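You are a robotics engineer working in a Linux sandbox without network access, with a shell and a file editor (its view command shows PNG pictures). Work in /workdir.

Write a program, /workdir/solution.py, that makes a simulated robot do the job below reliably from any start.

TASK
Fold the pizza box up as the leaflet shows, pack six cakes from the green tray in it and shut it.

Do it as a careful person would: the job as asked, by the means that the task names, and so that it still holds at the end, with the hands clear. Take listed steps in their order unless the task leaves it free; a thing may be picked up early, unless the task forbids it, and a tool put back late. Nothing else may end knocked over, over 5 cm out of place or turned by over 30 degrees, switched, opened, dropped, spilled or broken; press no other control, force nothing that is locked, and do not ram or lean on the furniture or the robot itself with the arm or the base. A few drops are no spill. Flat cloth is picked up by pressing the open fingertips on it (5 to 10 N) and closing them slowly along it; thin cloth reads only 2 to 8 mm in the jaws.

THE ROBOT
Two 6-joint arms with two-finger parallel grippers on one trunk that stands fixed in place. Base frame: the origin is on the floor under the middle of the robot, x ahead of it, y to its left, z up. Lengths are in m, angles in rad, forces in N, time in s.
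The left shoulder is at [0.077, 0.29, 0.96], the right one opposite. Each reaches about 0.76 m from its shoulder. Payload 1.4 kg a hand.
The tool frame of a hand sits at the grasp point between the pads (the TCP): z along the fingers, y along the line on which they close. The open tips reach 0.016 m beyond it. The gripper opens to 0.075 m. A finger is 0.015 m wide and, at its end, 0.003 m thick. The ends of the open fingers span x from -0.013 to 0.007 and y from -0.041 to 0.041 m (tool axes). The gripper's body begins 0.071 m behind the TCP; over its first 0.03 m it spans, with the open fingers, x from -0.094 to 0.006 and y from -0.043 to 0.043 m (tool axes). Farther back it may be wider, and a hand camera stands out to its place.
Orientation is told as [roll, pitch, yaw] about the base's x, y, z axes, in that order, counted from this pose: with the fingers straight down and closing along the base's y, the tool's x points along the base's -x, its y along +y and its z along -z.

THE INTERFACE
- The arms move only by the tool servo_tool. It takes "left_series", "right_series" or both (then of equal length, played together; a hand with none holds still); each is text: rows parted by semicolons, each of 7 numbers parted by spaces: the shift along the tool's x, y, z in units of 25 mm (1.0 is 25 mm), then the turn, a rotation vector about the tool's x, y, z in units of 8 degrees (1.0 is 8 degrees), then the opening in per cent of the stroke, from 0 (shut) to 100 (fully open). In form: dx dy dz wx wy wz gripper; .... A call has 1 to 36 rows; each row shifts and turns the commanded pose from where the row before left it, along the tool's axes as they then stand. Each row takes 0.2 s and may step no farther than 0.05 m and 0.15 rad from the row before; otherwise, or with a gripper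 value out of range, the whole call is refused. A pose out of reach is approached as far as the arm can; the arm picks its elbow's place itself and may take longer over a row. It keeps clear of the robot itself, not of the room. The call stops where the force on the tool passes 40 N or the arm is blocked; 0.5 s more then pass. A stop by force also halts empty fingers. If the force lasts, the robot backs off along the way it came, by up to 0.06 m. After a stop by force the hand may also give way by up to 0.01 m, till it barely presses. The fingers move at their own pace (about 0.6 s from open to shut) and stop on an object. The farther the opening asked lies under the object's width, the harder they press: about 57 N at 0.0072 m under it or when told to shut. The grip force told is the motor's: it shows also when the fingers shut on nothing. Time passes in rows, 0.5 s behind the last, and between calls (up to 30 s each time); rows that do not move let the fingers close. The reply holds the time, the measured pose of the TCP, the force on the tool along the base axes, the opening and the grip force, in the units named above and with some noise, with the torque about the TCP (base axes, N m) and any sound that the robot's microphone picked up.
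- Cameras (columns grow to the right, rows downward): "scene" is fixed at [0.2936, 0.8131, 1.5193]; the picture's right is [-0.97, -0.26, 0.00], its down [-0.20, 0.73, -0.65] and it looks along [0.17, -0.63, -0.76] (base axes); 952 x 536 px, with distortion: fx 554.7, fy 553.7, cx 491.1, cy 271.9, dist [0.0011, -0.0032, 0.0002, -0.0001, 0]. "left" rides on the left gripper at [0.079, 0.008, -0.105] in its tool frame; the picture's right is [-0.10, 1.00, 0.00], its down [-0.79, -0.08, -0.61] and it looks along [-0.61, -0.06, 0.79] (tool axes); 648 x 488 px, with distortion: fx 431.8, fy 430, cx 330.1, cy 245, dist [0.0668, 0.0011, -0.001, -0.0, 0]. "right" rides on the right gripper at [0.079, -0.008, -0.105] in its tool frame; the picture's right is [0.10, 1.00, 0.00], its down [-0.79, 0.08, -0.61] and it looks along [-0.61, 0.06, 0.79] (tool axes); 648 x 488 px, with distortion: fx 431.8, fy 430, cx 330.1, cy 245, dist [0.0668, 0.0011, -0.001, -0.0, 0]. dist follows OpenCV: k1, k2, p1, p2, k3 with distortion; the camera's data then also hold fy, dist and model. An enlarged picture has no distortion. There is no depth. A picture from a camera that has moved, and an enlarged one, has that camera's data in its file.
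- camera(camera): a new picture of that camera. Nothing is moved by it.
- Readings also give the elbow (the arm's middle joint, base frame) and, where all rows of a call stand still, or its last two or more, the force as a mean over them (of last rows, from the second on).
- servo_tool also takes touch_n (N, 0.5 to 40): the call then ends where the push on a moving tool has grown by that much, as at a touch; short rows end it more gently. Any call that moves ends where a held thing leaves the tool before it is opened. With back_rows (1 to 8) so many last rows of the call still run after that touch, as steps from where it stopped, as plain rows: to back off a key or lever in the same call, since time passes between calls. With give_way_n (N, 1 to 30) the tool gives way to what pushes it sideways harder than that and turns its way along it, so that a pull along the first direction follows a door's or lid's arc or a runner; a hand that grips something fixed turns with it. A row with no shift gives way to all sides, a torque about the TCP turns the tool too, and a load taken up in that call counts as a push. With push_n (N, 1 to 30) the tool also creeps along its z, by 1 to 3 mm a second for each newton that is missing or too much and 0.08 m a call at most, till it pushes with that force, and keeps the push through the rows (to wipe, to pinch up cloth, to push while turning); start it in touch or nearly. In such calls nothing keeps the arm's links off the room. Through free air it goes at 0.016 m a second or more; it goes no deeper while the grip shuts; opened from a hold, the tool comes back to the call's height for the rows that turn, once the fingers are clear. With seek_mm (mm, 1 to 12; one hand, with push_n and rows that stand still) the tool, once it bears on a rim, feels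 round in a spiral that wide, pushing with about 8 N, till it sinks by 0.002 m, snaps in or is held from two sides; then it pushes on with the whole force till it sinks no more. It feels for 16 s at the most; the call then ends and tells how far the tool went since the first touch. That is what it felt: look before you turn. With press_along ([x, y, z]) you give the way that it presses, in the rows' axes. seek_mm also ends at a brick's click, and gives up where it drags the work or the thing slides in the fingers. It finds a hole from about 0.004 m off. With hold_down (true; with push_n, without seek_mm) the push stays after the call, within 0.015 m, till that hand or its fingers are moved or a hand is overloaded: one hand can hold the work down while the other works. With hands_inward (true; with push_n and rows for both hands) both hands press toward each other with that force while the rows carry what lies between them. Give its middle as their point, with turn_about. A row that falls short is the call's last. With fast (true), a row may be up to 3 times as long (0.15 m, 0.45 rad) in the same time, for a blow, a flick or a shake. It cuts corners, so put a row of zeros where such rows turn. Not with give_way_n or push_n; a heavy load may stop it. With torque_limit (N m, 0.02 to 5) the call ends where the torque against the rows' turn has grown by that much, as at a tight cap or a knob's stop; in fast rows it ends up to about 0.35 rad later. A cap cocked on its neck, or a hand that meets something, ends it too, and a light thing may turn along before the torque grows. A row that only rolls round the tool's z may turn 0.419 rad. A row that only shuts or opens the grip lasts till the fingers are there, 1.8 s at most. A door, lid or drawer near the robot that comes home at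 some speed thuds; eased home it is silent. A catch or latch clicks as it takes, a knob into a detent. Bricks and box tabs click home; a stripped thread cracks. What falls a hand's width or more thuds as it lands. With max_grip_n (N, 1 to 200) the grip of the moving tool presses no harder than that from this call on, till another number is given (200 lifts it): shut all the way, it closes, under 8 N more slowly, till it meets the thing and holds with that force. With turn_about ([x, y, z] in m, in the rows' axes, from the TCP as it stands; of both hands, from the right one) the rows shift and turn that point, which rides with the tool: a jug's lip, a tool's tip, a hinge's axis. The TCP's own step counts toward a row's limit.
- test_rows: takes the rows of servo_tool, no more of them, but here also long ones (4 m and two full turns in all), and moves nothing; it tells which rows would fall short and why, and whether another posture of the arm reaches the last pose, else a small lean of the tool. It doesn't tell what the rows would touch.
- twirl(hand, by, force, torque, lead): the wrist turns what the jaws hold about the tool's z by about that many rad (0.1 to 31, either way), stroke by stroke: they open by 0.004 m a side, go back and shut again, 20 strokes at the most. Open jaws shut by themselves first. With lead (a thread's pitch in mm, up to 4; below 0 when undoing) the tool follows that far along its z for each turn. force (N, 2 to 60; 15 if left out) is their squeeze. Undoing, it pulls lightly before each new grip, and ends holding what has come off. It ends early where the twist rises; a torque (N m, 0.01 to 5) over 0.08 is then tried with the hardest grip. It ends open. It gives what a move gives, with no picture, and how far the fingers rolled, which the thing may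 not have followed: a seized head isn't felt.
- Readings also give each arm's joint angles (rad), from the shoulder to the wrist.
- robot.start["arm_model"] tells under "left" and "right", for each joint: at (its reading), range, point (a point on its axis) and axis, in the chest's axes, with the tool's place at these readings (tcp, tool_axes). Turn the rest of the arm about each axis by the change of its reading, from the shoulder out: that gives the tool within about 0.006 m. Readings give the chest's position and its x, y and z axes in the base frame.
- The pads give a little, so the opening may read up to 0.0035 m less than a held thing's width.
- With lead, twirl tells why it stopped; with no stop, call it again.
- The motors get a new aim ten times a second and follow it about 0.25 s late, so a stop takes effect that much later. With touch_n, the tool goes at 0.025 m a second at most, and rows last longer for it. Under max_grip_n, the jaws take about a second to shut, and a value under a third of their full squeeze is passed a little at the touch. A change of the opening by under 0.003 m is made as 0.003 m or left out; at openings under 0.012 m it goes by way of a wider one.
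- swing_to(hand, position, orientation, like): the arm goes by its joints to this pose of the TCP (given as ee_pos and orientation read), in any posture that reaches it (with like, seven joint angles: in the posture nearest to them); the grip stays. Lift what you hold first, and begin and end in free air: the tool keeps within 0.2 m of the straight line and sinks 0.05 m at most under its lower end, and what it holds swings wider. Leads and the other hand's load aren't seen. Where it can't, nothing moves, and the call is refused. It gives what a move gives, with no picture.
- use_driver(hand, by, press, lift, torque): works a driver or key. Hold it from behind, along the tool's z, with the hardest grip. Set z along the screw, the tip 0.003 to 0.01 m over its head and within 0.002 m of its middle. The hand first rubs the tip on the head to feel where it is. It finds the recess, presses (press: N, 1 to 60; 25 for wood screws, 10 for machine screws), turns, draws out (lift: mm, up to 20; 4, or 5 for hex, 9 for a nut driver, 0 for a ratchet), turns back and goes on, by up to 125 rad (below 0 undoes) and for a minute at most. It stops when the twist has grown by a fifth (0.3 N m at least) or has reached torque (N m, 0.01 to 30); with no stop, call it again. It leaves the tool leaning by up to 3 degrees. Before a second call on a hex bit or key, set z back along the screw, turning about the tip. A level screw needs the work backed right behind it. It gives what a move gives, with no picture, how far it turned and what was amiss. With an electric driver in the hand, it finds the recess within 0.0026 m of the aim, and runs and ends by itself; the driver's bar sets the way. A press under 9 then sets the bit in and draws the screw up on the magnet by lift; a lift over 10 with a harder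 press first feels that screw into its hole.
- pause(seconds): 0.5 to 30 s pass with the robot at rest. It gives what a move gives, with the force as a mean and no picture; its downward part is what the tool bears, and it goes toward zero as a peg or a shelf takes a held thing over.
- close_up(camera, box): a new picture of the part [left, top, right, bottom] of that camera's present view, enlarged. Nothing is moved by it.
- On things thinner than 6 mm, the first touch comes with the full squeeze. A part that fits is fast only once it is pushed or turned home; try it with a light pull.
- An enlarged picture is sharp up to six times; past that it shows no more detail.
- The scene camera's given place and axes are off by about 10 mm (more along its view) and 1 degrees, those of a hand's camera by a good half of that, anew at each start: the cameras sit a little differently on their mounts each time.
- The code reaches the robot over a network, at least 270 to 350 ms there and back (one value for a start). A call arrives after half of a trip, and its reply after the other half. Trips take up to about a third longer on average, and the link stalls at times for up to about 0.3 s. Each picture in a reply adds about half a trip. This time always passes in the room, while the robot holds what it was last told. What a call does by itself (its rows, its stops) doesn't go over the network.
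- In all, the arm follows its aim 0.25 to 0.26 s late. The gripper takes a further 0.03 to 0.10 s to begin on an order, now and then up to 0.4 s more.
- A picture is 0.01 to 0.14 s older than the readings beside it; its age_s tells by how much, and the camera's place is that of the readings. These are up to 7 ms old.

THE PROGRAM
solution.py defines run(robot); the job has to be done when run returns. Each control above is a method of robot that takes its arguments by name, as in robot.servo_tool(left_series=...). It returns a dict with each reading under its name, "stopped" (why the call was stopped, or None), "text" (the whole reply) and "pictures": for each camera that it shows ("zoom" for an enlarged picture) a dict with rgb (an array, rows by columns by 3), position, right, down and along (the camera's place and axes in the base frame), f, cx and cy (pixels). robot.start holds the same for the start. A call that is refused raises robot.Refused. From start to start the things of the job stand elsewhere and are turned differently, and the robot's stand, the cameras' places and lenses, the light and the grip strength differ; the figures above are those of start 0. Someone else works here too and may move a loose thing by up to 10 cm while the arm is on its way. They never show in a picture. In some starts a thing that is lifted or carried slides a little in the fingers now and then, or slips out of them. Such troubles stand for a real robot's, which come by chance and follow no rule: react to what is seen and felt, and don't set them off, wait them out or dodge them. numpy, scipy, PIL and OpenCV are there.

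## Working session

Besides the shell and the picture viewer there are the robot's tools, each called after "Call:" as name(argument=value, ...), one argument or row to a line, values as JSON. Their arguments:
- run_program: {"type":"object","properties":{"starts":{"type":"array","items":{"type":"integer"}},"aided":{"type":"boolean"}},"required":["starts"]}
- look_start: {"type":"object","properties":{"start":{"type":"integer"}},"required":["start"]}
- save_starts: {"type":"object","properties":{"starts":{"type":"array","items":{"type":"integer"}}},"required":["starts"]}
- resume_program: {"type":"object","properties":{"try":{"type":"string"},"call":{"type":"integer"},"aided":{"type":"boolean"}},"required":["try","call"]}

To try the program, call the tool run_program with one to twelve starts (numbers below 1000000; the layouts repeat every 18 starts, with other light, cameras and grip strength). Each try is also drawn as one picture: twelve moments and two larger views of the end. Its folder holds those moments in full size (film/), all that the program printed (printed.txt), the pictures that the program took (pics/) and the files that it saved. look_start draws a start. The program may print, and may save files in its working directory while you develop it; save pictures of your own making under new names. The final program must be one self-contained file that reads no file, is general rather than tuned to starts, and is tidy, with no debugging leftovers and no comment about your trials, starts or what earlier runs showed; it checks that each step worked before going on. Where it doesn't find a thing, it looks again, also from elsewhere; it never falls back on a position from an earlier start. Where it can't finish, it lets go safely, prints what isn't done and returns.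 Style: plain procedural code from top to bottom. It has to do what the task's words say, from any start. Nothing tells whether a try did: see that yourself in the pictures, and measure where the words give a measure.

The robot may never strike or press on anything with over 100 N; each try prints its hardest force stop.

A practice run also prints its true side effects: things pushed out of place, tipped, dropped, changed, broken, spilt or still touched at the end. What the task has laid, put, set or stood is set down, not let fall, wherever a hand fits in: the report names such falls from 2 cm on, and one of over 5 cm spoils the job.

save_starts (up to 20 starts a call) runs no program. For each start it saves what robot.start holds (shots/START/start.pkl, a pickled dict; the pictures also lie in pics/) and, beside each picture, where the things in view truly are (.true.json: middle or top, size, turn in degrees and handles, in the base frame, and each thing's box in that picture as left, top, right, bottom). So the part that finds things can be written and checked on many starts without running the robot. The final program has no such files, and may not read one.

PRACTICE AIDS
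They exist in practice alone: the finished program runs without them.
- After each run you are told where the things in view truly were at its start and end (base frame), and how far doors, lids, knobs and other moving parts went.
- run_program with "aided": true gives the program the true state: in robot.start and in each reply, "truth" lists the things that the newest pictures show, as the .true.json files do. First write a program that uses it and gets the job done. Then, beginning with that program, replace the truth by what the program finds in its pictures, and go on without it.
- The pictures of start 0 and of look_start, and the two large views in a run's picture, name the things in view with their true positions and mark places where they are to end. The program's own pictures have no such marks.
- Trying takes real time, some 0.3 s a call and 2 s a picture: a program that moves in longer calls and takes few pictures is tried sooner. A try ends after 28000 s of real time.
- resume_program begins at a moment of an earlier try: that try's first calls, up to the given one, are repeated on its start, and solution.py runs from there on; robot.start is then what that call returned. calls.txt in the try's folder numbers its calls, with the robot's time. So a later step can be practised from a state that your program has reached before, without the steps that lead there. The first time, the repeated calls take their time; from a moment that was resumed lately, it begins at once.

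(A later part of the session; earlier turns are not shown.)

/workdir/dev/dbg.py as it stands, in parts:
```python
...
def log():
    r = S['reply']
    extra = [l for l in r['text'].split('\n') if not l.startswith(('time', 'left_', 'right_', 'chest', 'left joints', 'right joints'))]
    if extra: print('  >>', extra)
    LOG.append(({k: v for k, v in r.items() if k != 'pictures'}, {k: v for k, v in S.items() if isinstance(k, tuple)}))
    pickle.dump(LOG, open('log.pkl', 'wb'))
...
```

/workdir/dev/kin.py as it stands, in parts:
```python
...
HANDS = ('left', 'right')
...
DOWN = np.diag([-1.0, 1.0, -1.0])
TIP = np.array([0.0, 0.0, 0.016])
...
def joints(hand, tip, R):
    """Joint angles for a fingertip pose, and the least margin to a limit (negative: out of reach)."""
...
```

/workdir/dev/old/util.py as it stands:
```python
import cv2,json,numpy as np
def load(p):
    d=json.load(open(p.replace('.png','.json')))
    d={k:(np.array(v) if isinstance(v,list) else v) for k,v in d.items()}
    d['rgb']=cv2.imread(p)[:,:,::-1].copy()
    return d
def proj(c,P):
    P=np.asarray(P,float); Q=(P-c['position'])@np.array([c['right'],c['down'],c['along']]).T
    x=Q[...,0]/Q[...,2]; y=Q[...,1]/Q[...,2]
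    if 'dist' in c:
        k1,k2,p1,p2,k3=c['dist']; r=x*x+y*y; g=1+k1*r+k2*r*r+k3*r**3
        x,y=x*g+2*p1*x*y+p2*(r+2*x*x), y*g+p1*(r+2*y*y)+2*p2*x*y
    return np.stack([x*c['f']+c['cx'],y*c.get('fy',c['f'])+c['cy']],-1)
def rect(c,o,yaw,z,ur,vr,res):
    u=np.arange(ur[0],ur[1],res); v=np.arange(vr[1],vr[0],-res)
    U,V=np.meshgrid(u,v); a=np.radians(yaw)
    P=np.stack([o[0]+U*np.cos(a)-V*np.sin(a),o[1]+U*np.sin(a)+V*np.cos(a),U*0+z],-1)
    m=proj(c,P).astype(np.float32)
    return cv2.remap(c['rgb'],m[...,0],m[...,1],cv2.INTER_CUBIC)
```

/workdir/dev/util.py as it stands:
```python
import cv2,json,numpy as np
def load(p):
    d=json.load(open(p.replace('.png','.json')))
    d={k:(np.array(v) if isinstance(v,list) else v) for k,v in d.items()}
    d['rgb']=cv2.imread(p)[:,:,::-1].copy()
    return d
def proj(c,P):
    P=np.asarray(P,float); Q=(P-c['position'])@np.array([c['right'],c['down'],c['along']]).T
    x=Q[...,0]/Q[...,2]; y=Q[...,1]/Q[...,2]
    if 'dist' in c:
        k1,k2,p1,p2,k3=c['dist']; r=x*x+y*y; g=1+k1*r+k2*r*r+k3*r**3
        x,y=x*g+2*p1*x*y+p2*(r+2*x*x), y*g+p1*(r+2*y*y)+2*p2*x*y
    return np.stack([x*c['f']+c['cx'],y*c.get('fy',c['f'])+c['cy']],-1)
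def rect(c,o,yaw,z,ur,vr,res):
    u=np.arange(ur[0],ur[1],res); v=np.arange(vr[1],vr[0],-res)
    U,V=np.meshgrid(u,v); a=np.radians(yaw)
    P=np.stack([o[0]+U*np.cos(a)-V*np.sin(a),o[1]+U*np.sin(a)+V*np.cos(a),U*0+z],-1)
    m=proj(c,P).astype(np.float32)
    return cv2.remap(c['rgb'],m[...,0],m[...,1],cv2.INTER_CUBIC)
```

Call:
run_program(
  starts=[3,5,10],
  aided=true,
)

```text
start 3: the program ran to its end; ended at 114 s after 71 calls; force stops 0; side effects: cake box is still touched; picture: runs/013_start3/film.png
truly, at the start (base frame, m): pizza box middle [0.435, 0.186, 0.741], turned 6.0 degrees; cake middle [0.452, -0.251, 0.758], turned -1.0 degrees; pizza box inside top [0.435, 0.188, 0.743], turned 6.0 degrees; cake middle [0.454, -0.173, 0.758], turned -1.0 degrees; cake middle [0.376, -0.093, 0.758], turned -1.0 degrees; cake middle [0.374, -0.171, 0.758], turned -1.0 degrees; cake middle [0.372, -0.249, 0.758], turned -1.0 degrees; cake middle [0.456, -0.095, 0.758], turned -1.0 degrees; green tray middle [0.414, -0.172, 0.747], turned -1.0 degrees; pizza box left front ear middle [0.32, 0.066, 0.741], turned to -0.0 degrees (shut 90.0, open 0.0); pizza box left side middle [0.308, 0.173, 0.741], turned to 0.0 degrees (shut 90.0, open 0.0); pizza box front wall middle [0.446, 0.08, 0.741], turned to -0.0 degrees (shut 90.0, open 0.0); pizza box wall top middle [0.449, 0.051, 0.741], turned to -0.0 degrees (shut 90.0, open 0.0); pizza box left back ear middle [0.297, 0.279, 0.741], turned to 0.0 degrees (shut 90.0, open 0.0); pizza box inner wall middle [0.452, 0.023, 0.741], turned to -0.0 degrees (shut 90.0, open 0.0); pizza box back wall middle [0.424, 0.293, 0.741], turned to -0.0 degrees (shut 90.0, open 0.0)
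truly, at the end (base frame, m): pizza box middle [0.435, 0.186, 0.741], turned 6.0 degrees; pizza box inside top [0.434, 0.188, 0.743], turned 6.0 degrees; cake middle [0.376, -0.093, 0.758], turned -1.0 degrees; cake middle [0.374, -0.171, 0.758], turned -1.0 degrees; cake middle [0.372, -0.249, 0.758], turned -1.0 degrees; cake middle [0.456, -0.095, 0.758], turned -1.0 degrees; pizza box front wall middle [0.446, 0.08, 0.741], turned to 0.0 degrees (shut 90.0, open 0.0); pizza box wall top middle [0.449, 0.051, 0.742], turned to -0.0 degrees (shut 90.0, open 0.0); pizza box inner wall middle [0.452, 0.023, 0.742], turned to -0.0 degrees (shut 90.0, open 0.0); pizza box right front ear middle [0.572, 0.093, 0.742], turned to 0.0 degrees (shut 90.0, open 0.0); pizza box right side middle [0.561, 0.2, 0.742], turned to 0.0 degrees (shut 90.0, open 0.0); pizza box left front ear middle [0.32, 0.066, 0.742], turned to 0.0 degrees (shut 90.0, open 0.0); pizza box left side middle [0.308, 0.173, 0.741], turned to 0.0 degrees (shut 90.0, open 0.0); pizza box back wall middle [0.423, 0.293, 0.741], turned to 0.0 degrees (shut 90.0, open 0.0); pizza box right back ear middle [0.55, 0.306, 0.742], turned to 0.0 degrees (shut 90.0, open 0.0); pizza box left back ear middle [0.297, 0.279, 0.742], turned to 0.0 degrees (shut 90.0, open 0.0)
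truly, parts that move: pizza box left front ear turns from 90 (shut) to 0 (open) degrees: -0 at the start, -0 to -0 on the way, 0 at the end; pizza box left side turns from 90 (shut) to 0 (open) degrees: 0 at the start, 0 to 0 on the way, 0 at the end; pizza box front wall turns from 90 (shut) to 0 (open) degrees: -0 at the start, -0 to -0 on the way, 0 at the end; pizza box wall top turns from 90 (shut) to 0 (open) degrees: -0 at the start, -0 to -0 on the way, -0 at the end; pizza box left back ear turns from 90 (shut) to 0 (open) degrees: 0 at the start, 0 to 0 on the way, 0 at the end; pizza box inner wall turns from 90 (shut) to 0 (open) degrees: -0 at the start, -0 to -0 on the way, -0 at the end; pizza box back wall turns from 90 (shut) to 0 (open) degrees: -0 at the start, -0 to -0 on the way, 0 at the end; pizza box lid turns from 90 (shut) to 0 (open) degrees: 0 at the start, 0 to 0 on the way, 0 at the end
0.186] 6.0/0  | l [ 23  56 143] aim [ 23  56 143] F [12  8 13] g0
  >> ['left hand out of reach, approached as far as the arm can: row 1 (row 1: the arm would meet the other arm; short by 0.005 m and 0.035 rad)', 'the right forearm leant on something, up to 18 N', 'stops so far: 1']
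arc 60 t=105 box [0.435, 0.186] 6.0/0  | l [ 23  56 143] aim [ 23  56 143] F [12  9 13] g0
  >> ['left hand out of reach, approached as far as the arm can: row 1 (row 1: the arm would meet the other arm; short by 0.005 m and 0.035 rad)', 'the right forearm leant on something, up to 18 N', 'stops so far: 1']
arc 90 t=106 box [0.435, 0.186] 6.0/0  | l [ 23  55 143] aim [ 23  55 143] F [11  8 12] g0
  >> ['left hand out of reach, approached as far as the arm can: row 1 (row 1: the arm would meet the other arm; short by 0.005 m and 0.035 rad)', 'the right forearm leant on something, up to 18 N', 'stops so far: 1']
arc 120 t=107 box [0.435, 0.186] 6.0/0  | l [ 23  55 143] aim [ 23  55 143] F [12  9 13] g0
  >> ['left hand out of reach, approached as far as the arm can: row 1 (row 1: the arm would meet the other arm; short by 0.005 m and 0.035 rad)', 'the right forearm leant on something, up to 18 N', 'stops so far: 1']
arc 140 t=108 box [0.435, 0.186] 6.0/0  | l [ 23  55 143] aim [ 23  55 143] F [11  8 13] g0
  >> ['left hand out of reach, approached as far as the arm can: row 1 (row 1: the arm would meet the other arm; short by 0.004 m and 0.035 rad)', 'the right forearm leant on something, up to 18 N', 'stops so far: 1']
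arc 150 t=109 box [0.435, 0.186] 6.0/0  | l [ 23  55 143] aim [ 23  55 143] F [11  8 14] g0
  >> ['left hand out of reach, approached as far as the arm can: row 1 (row 1: the arm would meet the other arm; short by 0.005 m and 0.035 rad)', 'the right forearm leant on something, up to 18 N', 'stops so far: 1']
arc 160 t=110 box [0.435, 0.186] 6.0/0  | l [ 23  56 143] aim [ 23  56 143] F [12  9 13] g0
  >> ['left hand out of reach, approached as far as the arm can: row 1 (row 1: the arm would meet the other arm; short by 0.01 m and 0.07 rad)', 'the right forearm leant on something, up to 18 N', 'stops so far: 1']
back t=112 box [0.435, 0.186] 6.0/0  | l [ 23  56 143] aim [ 23  56 143] F [11  9 13] g0 | r [ 16 -50   7] aim [ 16 -50   7] F [ 4  2 10] g0
  >> ['right hand out of reach, approached as far as the arm can: row 1 (row 1: the arm would meet the other arm; short by 0.018 m and 0.017 rad)', 'the right forearm leant on something, up to 18 N', 'stops so far: 1']

start 5: the program ran to its end; ended at 134 s after 73 calls; force stops 2, the hardest at 42 N; side effects: none; picture: runs/013_start5/film.png
truly, at the start (base frame, m): pizza box middle [0.493, 0.153, 0.741], turned 8.0 degrees; cake middle [0.525, -0.312, 0.758], turned 1.0 degrees; pizza box inside top [0.493, 0.155, 0.743], turned 8.0 degrees; cake middle [0.524, -0.234, 0.758], turned 1.0 degrees; cake middle [0.445, -0.313, 0.758], turned 1.0 degrees; cake middle [0.443, -0.157, 0.758], turned 1.0 degrees; cake middle [0.523, -0.156, 0.758], turned 1.0 degrees; cake middle [0.444, -0.235, 0.758], turned 1.0 degrees; pizza box left front ear middle [0.383, 0.029, 0.741], turned to -0.0 degrees (shut 90.0, open 0.0); pizza box left side middle [0.367, 0.135, 0.741], turned to 0.0 degrees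 (shut 90.0, open 0.0); pizza box left back ear middle [0.352, 0.241, 0.741], turned to 0.0 degrees (shut 90.0, open 0.0); green tray middle [0.484, -0.235, 0.747], turned 1.0 degrees; pizza box front wall middle [0.508, 0.047, 0.741], turned to -0.0 degrees (shut 90.0, open 0.0); pizza box wall top middle [0.512, 0.018, 0.741], turned to -0.0 degrees (shut 90.0, open 0.0); pizza box inner wall middle [0.516, -0.01, 0.741], turned to -0.0 degrees (shut 90.0, open 0.0); pizza box back wall middle [0.478, 0.259, 0.741], turned to -0.0 degrees (shut 90.0, open 0.0)
truly, at the end (base frame, m): pizza box middle [0.444, 0.135, 0.742], turned 5.0 degrees; pizza box inside top [0.444, 0.137, 0.743], turned 5.0 degrees; cake middle [0.445, -0.313, 0.758], turned 1.0 degrees; pizza box right back ear middle [0.561, 0.253, 0.742], turned to 0.2 degrees (shut 90.0, open 0.0); pizza box right side middle [0.571, 0.146, 0.742], turned to 1.3 degrees (shut 90.0, open 0.0); pizza box front wall middle [0.454, 0.028, 0.742], turned to 0.1 degrees (shut 90.0, open 0.0); pizza box wall top middle [0.456, -0.001, 0.742], turned to 0.0 degrees (shut 90.0, open 0.0); pizza box right front ear middle [0.58, 0.039, 0.742], turned to 0.1 degrees (shut 90.0, open 0.0); pizza box back wall middle [0.435, 0.242, 0.742], turned to -0.0 degrees (shut 90.0, open 0.0); pizza box right lid wing middle [0.542, 0.357, 0.742], turned to 0.1 degrees (shut 90.0, open 0.0); pizza box inner wall middle [0.459, -0.029, 0.742], turned to 0.0 degrees (shut 90.0, open 0.0); pizza box left side middle [0.318, 0.124, 0.742], turned to 0.3 degrees (shut 90.0, open 0.0); pizza box leaflet middle [0.805, 0.171, 0.873], turned -90.0 degrees; pizza box lid middle [0.426, 0.344, 0.741], turned to 0.0 degrees (shut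 90.0, open 0.0); pizza box left back ear middle [0.308, 0.23, 0.742], turned to 0.1 degrees (shut 90.0, open 0.0); pizza box lid flap middle [0.417, 0.441, 0.742], turned to 0.0 degrees (shut 90.0, open 0.0)
truly, parts that move: pizza box left front ear turns from 90 (shut) to 0 (open) degrees: -0 at the start, -0 to -0 on the way, 0 at the end; pizza box left side turns from 90 (shut) to 0 (open) degrees: 0 at the start, 0 to 0.3 on the way, 0.3 at the end; pizza box left back ear turns from 90 (shut) to 0 (open) degrees: 0 at the start, 0 to 0.1 on the way, 0.1 at the end; pizza box front wall turns from 90 (shut) to 0 (open) degrees: -0 at the start, -0 to 0.1 on the way, 0.1 at the end; pizza box wall top turns from 90 (shut) to 0 (open) degrees: -0 at the start, -0 to -0 on the way, 0 at the end; pizza box inner wall turns from 90 (shut) to 0 (open) degrees: -0 at the start, -0 to -0 on the way, 0 at the end; pizza box back wall turns from 90 (shut) to 0 (open) degrees: -0 at the start, -0 to -0 on the way, -0 at the end; pizza box lid turns from 90 (shut) to 0 (open) degrees: 0 at the start, 0 to 0 on the way, 0 at the end
 0.39  0.98  0.1  -0.27]
  >> ['hardest press of base, trunk or arm so far: 35 N', 'stops so far: 3, the hardest at 42 N']
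arc 5 t=114 box [0.45, 0.137] 2.0/0  | l [124  35   2] aim [155  40   5] F [-6  2  1] g0
REACH left 0.01 0 1 [-0.15  1.4   0.41  0.98  0.1  -0.27]
  >> ['hardest press of base, trunk or arm so far: 35 N', 'stops so far: 3, the hardest at 42 N']
arc 10 t=115 box [0.449, 0.137] 2.0/0  | l [123  36   3] aim [154  40   9] F [ 7 -2  2] g0
  >> ['hardest press of base, trunk or arm so far: 35 N', 'stops so far: 3, the hardest at 42 N']
arc 20 t=116 box [0.449, 0.137] 3.0/0  | l [122  36   3] aim [151  40  18] F [5 0 1] g0
  >> ['hardest press of base, trunk or arm so far: 35 N', 'stops so far: 3, the hardest at 42 N']
arc 30 t=118 box [0.447, 0.136] 4.0/0  | l [119  39   3] aim [147  40  26] F [ 5  1 -1] g0
  >> ['hardest press of base, trunk or arm so far: 35 N', 'stops so far: 3, the hardest at 42 N']
arc 45 t=119 box [0.444, 0.135] 5.0/0 RS=1 | l [101  42   8] aim [135  40  30] F [-3  1  0] g0
  >> ['hardest press of base, trunk or arm so far: 35 N', 'stops so far: 3, the hardest at 42 N']
arc 60 t=121 box [0.444, 0.135] 5.0/0 RS=1 | l [104  39  18] aim [125  40  30] F [ 4 -1 -1] g0
  >> ['hardest press of base, trunk or arm so far: 35 N', 'stops so far: 3, the hardest at 42 N']
arc 90 t=122 box [0.444, 0.135] 5.0/0 RS=1 | l [86 40 28] aim [106  40  38] F [ 3 -2  0] g0
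  >> ['hardest press of base, trunk or arm so far: 35 N', 'stops so far: 3, the hardest at 42 N']
arc 120 t=124 box [0.444, 0.135] 5.0/0 RS=1 | l [66 40 27] aim [87 40 35] F [ 3  0 -1] g0
  >> ['hardest press of base, trunk or arm so far: 35 N', 'stops so far: 3, the hardest at 42 N']
arc 140 t=125 box [0.444, 0.135] 5.0/0 RS=1 | l [55 40 20] aim [76 40 28] F [ 5 -1 -1] g0
  >> ['hardest press of base, trunk or arm so far: 35 N', 'stops so far: 3, the hardest at 42 N']
arc 150 t=127 box [0.444, 0.135] 5.0/0 RS=1 | l [50 41 15] aim [71 40 23] F [ 2 -1  0] g0
  >> ['hardest press of base, trunk or arm so far: 35 N', 'stops so far: 3, the hardest at 42 N']
arc 160 t=128 box [0.444, 0.135] 5.0/0 RS=1 | l [47 40 11] aim [68 40 18] F [ 2 -1  0] g0
  >> ['hardest press of base, trunk or arm so far: 35 N', 'stops so far: 3, the hardest at 42 N']
back t=131 box [0.444, 0.135] 5.0/0 RS=1 | l [106  34  94] aim [120  40  90] F [-4  1  0] g0 | r [-37 -63  14] aim [-20 -50   3] F [0 0 1] g0
  >> ['hardest press of base, trunk or arm so far: 35 N', 'stops so far: 3, the hardest at 42 N']

start 10: the program ran to its end; ended at 137 s after 72 calls; force stops 1, the hardest at 40 N; side effects: cake box is still touched; picture: runs/013_start10/film.png
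truly, at the start (base frame, m): pizza box middle [0.46, 0.209, 0.741], turned -19.0 degrees; cake middle [0.502, -0.197, 0.758], turned -101.0 degrees; pizza box inside top [0.46, 0.21, 0.743], turned -19.0 degrees; cake middle [0.349, -0.167, 0.758], turned -101.0 degrees; cake middle [0.41, -0.261, 0.758], turned -101.0 degrees; cake middle [0.487, -0.275, 0.758], turned -101.0 degrees; cake middle [0.425, -0.182, 0.758], turned -101.0 degrees; cake middle [0.334, -0.246, 0.758], turned -101.0 degrees; green tray middle [0.418, -0.221, 0.747], turned -101.0 degrees; pizza box left front ear middle [0.305, 0.148, 0.741], turned to -0.0 degrees (shut 90.0, open 0.0); pizza box inner wall middle [0.407, 0.053, 0.741], turned to -0.0 degrees (shut 90.0, open 0.0); pizza box wall top middle [0.416, 0.08, 0.741], turned to -0.0 degrees (shut 90.0, open 0.0); pizza box front wall middle [0.425, 0.107, 0.741], turned to -0.0 degrees (shut 90.0, open 0.0); pizza box left side middle [0.34, 0.25, 0.741], turned to 0.0 degrees (shut 90.0, open 0.0); pizza box right front ear middle [0.545, 0.066, 0.741], turned to -0.0 degrees (shut 90.0, open 0.0); pizza box left back ear middle [0.374, 0.351, 0.741], turned to 0.0 degrees (shut 90.0, open 0.0)
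truly, at the end (base frame, m): pizza box middle [0.46, 0.209, 0.741], turned -19.0 degrees; cake middle [0.502, -0.197, 0.758], turned -101.0 degrees; pizza box inside top [0.46, 0.21, 0.743], turned -19.0 degrees; cake middle [0.349, -0.167, 0.758], turned -101.0 degrees; cake middle [0.487, -0.275, 0.758], turned -101.0 degrees; cake middle [0.425, -0.182, 0.758], turned -101.0 degrees; cake middle [0.334, -0.246, 0.758], turned -101.0 degrees; pizza box front wall middle [0.425, 0.107, 0.742], turned to 0.0 degrees (shut 90.0, open 0.0); pizza box wall top middle [0.416, 0.08, 0.742], turned to -0.0 degrees (shut 90.0, open 0.0); pizza box inner wall middle [0.407, 0.053, 0.742], turned to -0.0 degrees (shut 90.0, open 0.0); pizza box left front ear middle [0.305, 0.148, 0.742], turned to 0.0 degrees (shut 90.0, open 0.0); pizza box left side middle [0.34, 0.25, 0.741], turned to 0.0 degrees (shut 90.0, open 0.0); pizza box left back ear middle [0.374, 0.351, 0.742], turned to 0.0 degrees (shut 90.0, open 0.0); pizza box right front ear middle [0.545, 0.066, 0.742], turned to 0.0 degrees (shut 90.0, open 0.0); pizza box back wall middle [0.495, 0.31, 0.741], turned to 0.0 degrees (shut 90.0, open 0.0); pizza box right side middle [0.58, 0.168, 0.742], turned to 0.0 degrees (shut 90.0, open 0.0)
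truly, parts that move: pizza box left front ear turns from 90 (shut) to 0 (open) degrees: -0 at the start, -0 to -0 on the way, 0 at the end; pizza box inner wall turns from 90 (shut) to 0 (open) degrees: -0 at the start, -0 to -0 on the way, -0 at the end; pizza box wall top turns from 90 (shut) to 0 (open) degrees: -0 at the start, -0 to -0 on the way, -0 at the end; pizza box front wall turns from 90 (shut) to 0 (open) degrees: -0 at the start, -0 to -0 on the way, 0 at the end; pizza box left side turns from 90 (shut) to 0 (open) degrees: 0 at the start, 0 to 0 on the way, 0 at the end; pizza box right front ear turns from 90 (shut) to 0 (open) degrees: -0 at the start, -0 to -0 on the way, 0 at the end; pizza box left back ear turns from 90 (shut) to 0 (open) degrees: 0 at the start, 0 to 0 on the way, 0 at the end; pizza box lid turns from 90 (shut) to 0 (open) degrees: 0 at the start, 0 to 0 on the way, -0 at the end
89  44 104] F [-3  0  0] g0
  >> ['left hand out of reach, approached as far as the arm can: row 1 (row 1: the arm would meet the other arm; short by 0.005 m and 0.035 rad)', 'stops so far: 1, the hardest at 40 N']
arc 45 t=128 box [0.46, 0.209] -19.0/0  | l [-89  44 104] aim [-89  44 104] F [-2  1  0] g0
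  >> ['left hand out of reach, approached as far as the arm can: row 1 (row 1: the arm would meet the other arm; short by 0.005 m and 0.035 rad)', 'stops so far: 1, the hardest at 40 N']
arc 60 t=129 box [0.46, 0.209] -19.0/0  | l [-88  44 104] aim [-88  44 104] F [-2  0  0] g0
  >> ['left hand out of reach, approached as far as the arm can: row 1 (row 1: the arm would meet the other arm; short by 0.005 m and 0.035 rad)', 'stops so far: 1, the hardest at 40 N']
arc 90 t=130 box [0.46, 0.209] -19.0/0  | l [-88  44 104] aim [-88  44 104] F [-1  0  0] g0
  >> ['left hand out of reach, approached as far as the arm can: row 1 (row 1: the arm would meet the other arm; short by 0.005 m and 0.035 rad)', 'stops so far: 1, the hardest at 40 N']
arc 120 t=131 box [0.46, 0.209] -19.0/0  | l [-89  44 104] aim [-89  44 104] F [-2  0  0] g0
  >> ['left hand out of reach, approached as far as the arm can: row 1 (row 1: the arm would meet the other arm; short by 0.005 m and 0.035 rad)', 'stops so far: 1, the hardest at 40 N']
arc 140 t=132 box [0.46, 0.209] -19.0/0  | l [-89  44 104] aim [-89  44 104] F [-1  0  0] g0
  >> ['left hand out of reach, approached as far as the arm can: row 1 (row 1: the arm would meet the other arm; short by 0.005 m and 0.035 rad)', 'stops so far: 1, the hardest at 40 N']
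arc 150 t=133 box [0.46, 0.209] -19.0/0  | l [-88  44 104] aim [-88  44 104] F [-1 -1  0] g0
  >> ['left hand out of reach, approached as far as the arm can: row 1 (row 1: the arm would meet the other arm; short by 0.005 m and 0.035 rad)', 'stops so far: 1, the hardest at 40 N']
arc 160 t=134 box [0.46, 0.209] -19.0/0  | l [-88  44 104] aim [-88  44 104] F [-1  0  1] g0
  >> ['left hand out of reach, approached as far as the arm can: row 1 (row 1: the arm would meet the other arm; short by 0.01 m and 0.07 rad)', 'stops so far: 1, the hardest at 40 N']
back t=136 box [0.46, 0.209] -19.0/0  | l [-88  44 104] aim [-88  44 104] F [-2  0  0] g0 | r [-19 -56   5] aim [-20 -50   3] F [-1 -3 12] g0
  >> ['right hand out of reach, approached as far as the arm can: row 1 (row 1: the arm would meet the other arm; short by 0.023 m and 0.052 rad)', 'stops so far: 1, the hardest at 40 N']
```

```bash
cd /workdir; for s in 3 10; do echo == $s; uniq runs/013_start$s/printed.txt | cut -c1-230 | head -12; done; echo == 5; cut -c1-200 runs/013_start5/printed.txt | grep -v 'hardest press' | head -32
```

```text
== 3
hold t=68 box [0.435, 0.186] 6.0/0  | l [-80 246 239] aim [-80 244 240] F [-2 -2  0] g0 | r [ 16 -53   4] aim [ 20 -50   3] F [-3 -2 14] g0
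  >> ['the right forearm leant on something, up to 17 N', 'stops so far: 1', 'stopped in row 10 (right hand): the arm was blocked (forearm on the other arm); the commanded pose is now the measured one']
  >> ['left hand out of reach, approached as far as the arm can: row 16 (row 16: the arm would meet the other arm; short by 0.005 m and 0.017 rad)', 'the right forearm leant on something, up to 20 N', 'stops so far: 1']
down t=75 box [0.435, 0.187] 6.0/0  | l [ 25  60 141] aim [ 25  60 141] F [13 11 12] g0
  >> ['left hand out of reach, approached as far as the arm can: row 1 (row 1: the arm would meet the other arm; short by 0.003 m and 0.017 rad)', 'the right forearm leant on something, up to 20 N', 'stops so far: 1']
in t=76 box [0.435, 0.187] 6.0/0  | l [ 25  60 141] aim [ 25  60 141] F [15 10 12] g0
  >> ['left hand out of reach, approached as far as the arm can: row 1 (row 1: the arm would meet the other arm; short by 0.005 m and 0.017 rad)', 'the right forearm leant on something, up to 20 N', 'stops so far: 1']
arc 5 t=78 box [0.435, 0.187] 6.0/0  | l [ 25  60 141] aim [ 25  60 141] F [13 10 12] g0
  >> ['left hand out of reach, approached as far as the arm can: row 1 (row 1: the arm would meet the other arm; short by 0.005 m and 0.017 rad)', 'the right forearm leant on something, up to 20 N', 'stops so far: 1']
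arc 10 t=79 box [0.435, 0.187] 6.0/0  | l [ 25  60 141] aim [ 25  60 141] F [14 10 12] g0
  >> ['left hand out of reach, approached as far as the arm can: row 1 (row 1: the arm would meet the other arm; short by 0.005 m and 0.017 rad)', 'the right forearm leant on something, up to 20 N', 'stops so far: 1']
arc 20 t=80 box [0.435, 0.187] 6.0/0  | l [ 25  60 141] aim [ 25  60 141] F [14 10 11] g0
== 10
hold t=72 box [0.46, 0.209] -19.0/0  | l [-189  159  242] aim [-192  157  240] F [-1 -1 -2] g0 | r [ 19 -53   4] aim [ 20 -50   3] F [-2 -4 13] g0
  >> ['the right forearm leant on something, up to 16 N', 'stops so far: 1, the hardest at 40 N', 'stopped in row 18 (right hand): the force on the tool passed its limit at 40 N (the readings are from after the stop) (forearm on t
  >> ['stops so far: 1, the hardest at 40 N']
down t=87 box [0.46, 0.209] -19.0/0  | l [-171   35    4] aim [-168   40    0] F [-1 -1  3] g0
  >> ['stops so far: 1, the hardest at 40 N']
in t=89 box [0.46, 0.209] -19.0/0  | l [-127   39   14] aim [-155   40    0] F [-2  0  2] g0
  >> ['stops so far: 1, the hardest at 40 N']
arc 5 t=91 box [0.46, 0.209] -19.0/0  | l [-124   39   16] aim [-155   40    5] F [ 0  0 -1] g0
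  >> ['stops so far: 1, the hardest at 40 N']
arc 10 t=92 box [0.46, 0.209] -19.0/0  | l [-124   39   19] aim [-154   40    9] F [ 0  0 -2] g0
  >> ['stops so far: 1, the hardest at 40 N']
arc 20 t=93 box [0.46, 0.209] -19.0/0  | l [-129   37   25] aim [-151   40   18] F [ 1  0 -2] g0
== 5
hold t=66 box [0.493, 0.153] 8.0/0  | l [-125  288  241] aim [-124  287  240] F [-1 -1  0] g0 | r [ 22 -51  10] aim [ 20 -50   3] F [ 1  1 14] g0
down t=72 box [0.491, 0.156] 8.0/0  | l [ 55  95 175] aim [ 55  95 175] F [ 0  0 -1] g0
  >> ['left hand out of reach, approached as far as the arm can: row 1 (row 1: the arm would meet the other arm; short by 0.003 m and 0.017 rad)', 'the right forearm leant on something, up to 29 N', '
in t=81 box [0.489, 0.158] 8.0/0  | l [ 53  96 177] aim [ 53  96 177] F [24 14 12] g0
  >> ['left hand out of reach, approached as far as the arm can: row 1 (row 1: the arm would meet the other arm; short by 0.005 m and 0.017 rad)', 'the right forearm leant on something, up to 29 N', '
arc 5 t=83 box [0.489, 0.158] 8.0/0  | l [ 53  96 177] aim [ 53  96 177] F [24 13 12] g0
  >> ['left hand out of reach, approached as far as the arm can: row 1 (row 1: the arm would meet the other arm; short by 0.005 m and 0.017 rad)', 'the right forearm leant on something, up to 29 N', '
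arc 10 t=84 box [0.489, 0.158] 8.0/0  | l [ 53  96 177] aim [ 53  96 177] F [24 15 13] g0
  >> ['left hand out of reach, approached as far as the arm can: row 1 (row 1: the arm would meet the other arm; short by 0.005 m and 0.017 rad)', 'the right forearm leant on something, up to 29 N', '
arc 20 t=85 box [0.489, 0.158] 8.0/0  | l [ 53  97 176] aim [ 53  97 176] F [24 14 12] g0
  >> ['left hand out of reach, approached as far as the arm can: row 1 (row 1: the arm would meet the other arm; short by 0.005 m and 0.017 rad)', 'the right forearm leant on something, up to 29 N', '
arc 30 t=86 box [0.489, 0.158] 8.0/0  | l [ 53  97 176] aim [ 53  97 176] F [24 14 12] g0
  >> ['left hand out of reach, approached as far as the arm can: row 1 (row 1: the arm would meet the other arm; short by 0.004 m and 0.017 rad)', 'the right forearm leant on something, up to 29 N', '
arc 45 t=87 box [0.489, 0.158] 8.0/0  | l [ 53  97 176] aim [ 53  97 176] F [24 13 11] g0
  >> ['left hand out of reach, approached as far as the arm can: row 1 (row 1: the arm would meet the other arm; short by 0.005 m and 0.017 rad)', 'the right forearm leant on something, up to 29 N', '
arc 60 t=88 box [0.489, 0.158] 8.0/0  | l [ 53  97 176] aim [ 53  97 176] F [25 13 13] g0
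  >> ['left hand out of reach, approached as far as the arm can: row 1 (row 1: the arm would meet the other arm; short by 0.005 m and 0.017 rad)', 'the right forearm leant on something, up to 29 N', '
arc 90 t=89 box [0.489, 0.158] 8.0/0  | l [ 53  97 176] aim [ 53  97 176] F [24 14 13] g0
  >> ['left hand out of reach, approached as far as the arm can: row 1 (row 1: the arm would meet the other arm; short by 0.005 m and 0.017 rad)', 'the right forearm leant on something, up to 29 N', '
arc 120 t=90 box [0.489, 0.158] 8.0/0  | l [ 53  97 176] aim [ 53  97 176] F [24 14 12] g0
  >> ['left hand out of reach, approached as far as the arm can: row 1 (row 1: the arm would meet the other arm; short by 0.005 m and 0.017 rad)', 'the right forearm leant on something, up to 29 N', '
arc 140 t=91 box [0.489, 0.158] 8.0/0  | l [ 53  97 176] aim [ 53  97 176] F [23 14 12] g0
  >> ['left hand out of reach, approached as far as the arm can: row 1 (row 1: the arm would meet the other arm; short by 0.005 m and 0.017 rad)', 'the right forearm leant on something, up to 29 N', '
arc 150 t=92 box [0.489, 0.158] 8.0/0  | l [ 53  97 176] aim [ 53  97 176] F [23 14 12] g0
  >> ['left hand out of reach, approached as far as the arm can: row 1 (row 1: the arm would meet the other arm; short by 0.004 m and 0.017 rad)', 'the right forearm leant on something, up to 29 N', '
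arc 160 t=93 box [0.489, 0.158] 8.0/0  | l [ 53  97 176] aim [ 53  97 176] F [23 14 12] g0
  >> ['left hand out of reach, approached as far as the arm can: row 1 (row 1: the arm would meet the other arm; short by 0.009 m and 0.052 rad)', 'the right forearm leant on something, up to 29 N', '
back t=94 box [0.489, 0.158] 8.0/0  | l [ 53  97 176] aim [ 53  97 176] F [24 14 12] g0 | r [ 20 -43  12] aim [ 20 -50   3] F [1 0 9] g0
  >> ['right hand out of reach, approached as far as the arm can: row 1 (row 1: the arm would meet the other arm; short by 0.023 m and 0.07 rad)', 'the right forearm leant on something, up to 29 N', '
hold t=99 box [0.45, 0.136] 2.0/0  | l [ 42  60 171] aim [ 56  91 176] F [13  8 13] g0 | r [-37 -65   8] aim [-20 -50   3] F [-1  0 29] g0
REACH left -0.18 17 21 [-0.14  1.35  0.24  1.19  0.1  -0.27]
  >> ['left hand out of reach, approached as far as the arm can: row 5 (row 5: the arm would meet the other arm; short by 0.003 m and 0.052 rad)', 'the right forearm leant on something, up to 28 N', '
```

View /workdir/runs/013_start3/film.png

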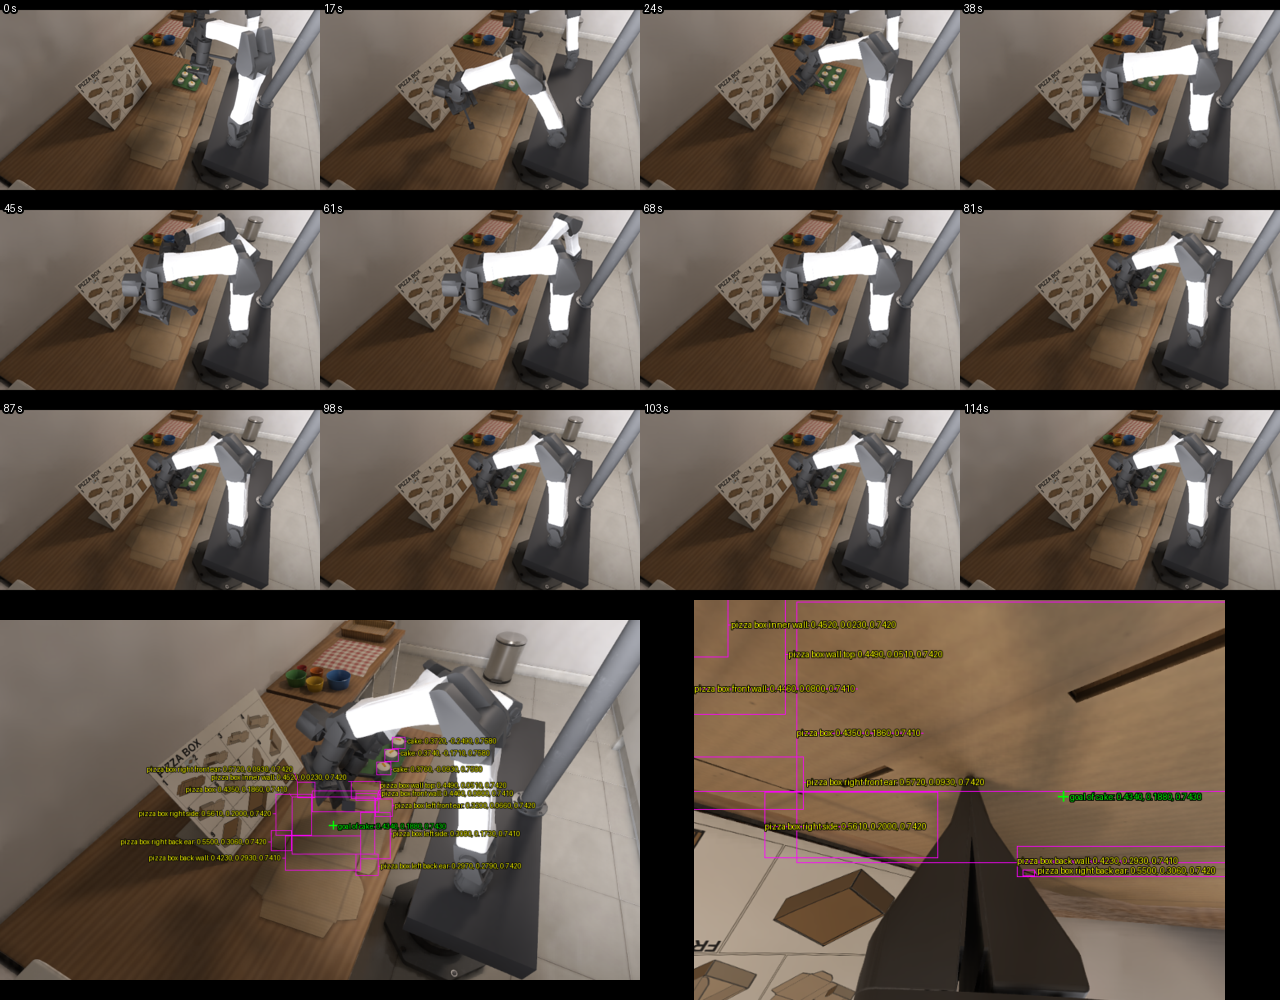

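```bash
cd /workdir; cat > dev/fitf.py <<'E'
import sys,pickle,glob; sys.path.insert(0,'dev')
from kin import *
np.set_printoptions(precision=1,suppress=True,linewidth=200)
def meas(r,h):
    R=Rotation.from_euler('xyz',r[h+'_orientation']).as_matrix()@DOWN
    return np.array(r[h+'_ee_pos'])+R@TIP,R
for f in sys.argv[1:]:
  L=pickle.load(open(f,'rb'))
  for h in HANDS:
    X=[];Y=[];Q=[];prev=None
    for r,c in L[:16]:
        if r['stopped']: break
        q=joints(h,*meas(r,h))[0]; qc=joints(h,*c['sent',h])[0]
        if prev is not None and np.abs(qc-prev).max()>0.05:
            X.append(np.where(np.abs(qc-prev)>0.05,np.sign(qc-prev),np.nan)); Y.append((qc-q)*1000)
            if f==sys.argv[1]: print(h,np.round(qc-prev,1),Y[-1], np.round(np.array(r[h+'_joint angles'])-np.r_[q[:2],0,q[2:]],3)*1000)
        prev=qc
    X=np.array(X);Y=np.array(Y)
    p=np.array([Y[X[:,k]>0,k].mean() for k in range(6)]); m=np.array([Y[X[:,k]<0,k].mean() for k in range(6)])
    print(f[-20:],h,'fric',(p-m)/2,'bias',(p+m)/2)
E
python3 dev/fitf.py runs/013_start{3,5,10}/log.pkl 2>/dev/null
```

```text
left [-0.2  0.1 -0.2  0.3 -0.   1.5] [ -3.8   0.6 -11.6  15.    8.7   4.6] [-311.    1.    0.    1.   -1. 1572. -472.]
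left [-0.6 -0.4  0.4 -0.5  0.3  0.4] [ -8.5 -13.6  14.  -13.8  16.4   6.8] [  957.     0.     0.     1.     0.  1570. -1284.]
left [ 0.7  0.6 -0.7  0.5 -0.6  0.2] [  4.3  12.6  -3.9   8.7 -10.4   7.8] [ -352.     0.     0.     1.    -2.  1570. -1648.]
left [-0.6 -0.3  0.5 -0.4  0.7 -1.7] [ -1.6   0.2 -14.7  14.8  13.7  -7.5] [ 871.    2.    0.   -3.    2. 1571. 1723.]
left [ 0.1  0.  -0.2  0.2 -0.2  0.8] [  5.1  12.7 -11.8  11.6 -11.    9.5] [ 678.    1.    0.    1.   -1. 1571.   81.]
left [ 0.8 -0.1  0.3  0.1 -0.5 -0.6] [  6.6   7.1   5.6  16.8 -11.2  -0.5] [-866.    0.    0.    1.    1. 1571. 1253.]
left [-1.   0.2 -0.5  0.3  0.7 -0.6] [ -1.8  21.4 -20.4  14.9   9.5  -8.4] [1096.    1.    0.    1.   -0. 1570. 2395.]
left [ 0.   0.2 -0.2  0.  -0.1  0.5] [ -1.1  19.1 -17.4  17.8 -10.5   7.2] [1093.    0.    0.   -1.    0. 1571. 1454.]
left [ 0.9 -0.4  0.1  0.3 -0.1  1.1] [ -1.6   8.5 -18.2  18.6  -9.5   3.4] [-734.   -1.    0.    2.   -0. 1571. -723.]
s/013_start3/log.pkl left fric [ 3.8  6.4  4.8  6.9 11.9  6. ] bias [-0.2  7.  -8.2  7.4  1.3  0.6]
right [ 0.3  0.6 -0.6 -0.5  0.3  1.2] [  3.5  13.5  -3.1 -22.3   9.3   8.9] [ -1.   2.   0.  -6.   3. 869.  -0.]
right [ 0.1 -0.  -0.1  0.3 -0.5  0.1] [  1.5   9.9 -10.3  10.6  -5.4   7.6] [  -2.   -1.    0.    1.   -2. 1897.   -1.]
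right [ 0.3  0.  -0.1 -0.   0.3 -2.3] [ 3.4 10.7 -6.   9.9  8.1 -5.4] [  -1.   -3.    0.    7.   -5. 1351.   -0.]
right [-0.1 -0.3  0.6 -0.3 -0.3  1.3] [ -4.4 -16.3   2.   -7.4  -8.3  10.8] [  -0.   -0.    0.   -1.    0. 1952.   -0.]
right [ 0.2 -0.1  0.3 -0.5 -0.1 -1.6] [  3.7 -18.7   8.8 -14.6   6.5  -7.2] [  -1.    1.    0.   -1.   -0. 2148.    1.]
right [-0.2  0.5 -0.8  0.2  0.3  1. ] [ -5.4  20.1  10.2 -14.8   9.   11.7] [  -0.   -2.    0.    3.   -2. 1589.    2.]
s/013_start3/log.pkl right fric [ 4.  17.2  3.8  6.3  5.6  8. ] bias [-0.9 -0.4  1.6 -8.4  3.2  1.7]
s/013_start5/log.pkl left fric [3.3 8.8 4.3 5.8 9.1 7.5] bias [ 1.5  4.  -4.6  3.2 -1.4  2.3]
s/013_start5/log.pkl right fric [ 5.  14.8  2.2  2.7  6.4 10.4] bias [  1.6  -8.   12.9 -10.6   0.1  -1.8]
/013_start10/log.pkl left fric [5.6 7.8 6.  9.6 8.6 9.1] bias [ 0.4  1.3  7.8 -3.3  1.6 -2.3]
/013_start10/log.pkl right fric [ 2.4 16.   0.4  5.4  8.3  8.2] bias [ 3.8 -1.7 -2.4  0.8 -3.6  0. ]
```

```bash
cd /workdir; cat > /tmp/g.py <<'E'
import pickle,glob,collections,numpy as np,json
acc=collections.defaultdict(list)
TT=[r.get('truth',[]) for f in glob.glob('runs/01[23]*/log.pkl') for r,c in pickle.load(open(f,'rb'))[:16]]
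TT+=[json.load(open(f))['things'] for f in glob.glob('shots/*/pics/*.true.json')]
for tr in TT:
    T={t['name']:t for t in tr}
    if 'pizza box' not in T: continue
    b=T['pizza box']; o=np.array(b['centre'][:2]); a=np.radians(b['yaw'])
    R=np.array([[np.cos(a),np.sin(a)],[-np.sin(a),np.cos(a)]])
    for n,t in T.items():
        if n.startswith('pizza box ') and 'leaflet' not in n:
            for k in ['centre','pivot']:
                if k in t: acc[n,k].append(R@(np.array(t[k][:2])-o))
            if 'shut_open' in t: acc[n,'so'].append(np.array(t['shut_open'])/1000)
for k in sorted(acc): print(k,len(acc[k]),np.round(np.mean(acc[k],0)*1000,1))
for tr in TT:
    for t in tr:
        if 'leaflet' in t['name']: L=t
print(L)
E
python3 /tmp/g.py; python3 - <<'E'
import sys; sys.path.insert(0,'/workdir/dev')
from util import *
c=load('/workdir/runs/002_start13/pics/008_zoom.png')
im=rect(c,[0.354,0.139],-16,0.743,(-.2,.2),(-.23,.4),0.0004)[:,:,::-1]
g=im.astype(float); g=np.clip((g-g.mean())*2+140,0,255).astype(np.uint8)
cv2.imwrite('/tmp/a.png',g)
E
```

```text
('pizza box back wall', 'centre') 71 [1.000e-01 1.072e+02]
('pizza box back wall', 'pivot') 71 [-0.3 81.9]
('pizza box back wall', 'so') 71 [90.  0.]
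('pizza box front wall', 'centre') 103 [-1.000e-01 -1.073e+02]
('pizza box front wall', 'pivot') 103 [  0.2 -81.6]
('pizza box front wall', 'so') 103 [90.  0.]
('pizza box inner wall', 'centre') 99 [  -0.2 -164.5]
('pizza box inner wall', 'pivot') 99 [   0.  -139.4]
('pizza box inner wall', 'so') 99 [90.  0.]
('pizza box left back ear', 'centre') 81 [-127.   106.8]
('pizza box left back ear', 'pivot') 81 [-127.7   78.3]
('pizza box left back ear', 'so') 81 [90.  0.]
('pizza box left front ear', 'centre') 102 [-127.  -107.3]
('pizza box left front ear', 'pivot') 102 [-127.7  -78. ]
('pizza box left front ear', 'so') 102 [90.  0.]
('pizza box left lid wing', 'centre') 33 [-117.4  211.9]
('pizza box left lid wing', 'pivot') 33 [-97.8 209.2]
('pizza box left lid wing', 'so') 33 [90.  0.]
('pizza box left side', 'centre') 111 [-127.2    0.2]
('pizza box left side', 'pivot') 111 [-1.013e+02  1.000e-01]
('pizza box left side', 'so') 111 [90.  0.]
('pizza box lid', 'centre') 17 [ -0.4 209.2]
('pizza box lid', 'pivot') 17 [ -0.3 132.4]
('pizza box lid', 'so') 17 [90.  0.]
('pizza box lid flap', 'centre') 15 [ -0.7 306.8]
('pizza box lid flap', 'pivot') 15 [ -0.8 285.6]
('pizza box lid flap', 'so') 15 [90.  0.]
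('pizza box right back ear', 'centre') 14 [127.1 107.3]
('pizza box right back ear', 'pivot') 14 [127.6  78.5]
('pizza box right back ear', 'so') 14 [90.  0.]
('pizza box right front ear', 'centre') 70 [ 126.9 -107.6]
('pizza box right front ear', 'pivot') 70 [127.7 -78.5]
('pizza box right front ear', 'so') 70 [90.  0.]
('pizza box right lid wing', 'centre') 14 [116.3 212.8]
('pizza box right lid wing', 'pivot') 14 [ 96.3 209.5]
('pizza box right lid wing', 'so') 14 [90.  0.]
('pizza box right side', 'centre') 59 [1.272e+02 1.000e-01]
('pizza box right side', 'pivot') 59 [101.6   0. ]
('pizza box right side', 'so') 59 [90.  0.]
('pizza box wall top', 'centre') 101 [  -0.2 -136.2]
('pizza box wall top', 'pivot') 101 [  -0.  -132.5]
('pizza box wall top', 'so') 101 [90.  0.]Traceback (most recent call last):
  File "/tmp/g.py", line 19, in <module>
    print(L)
          ^
NameError: name 'L' is not defined
```

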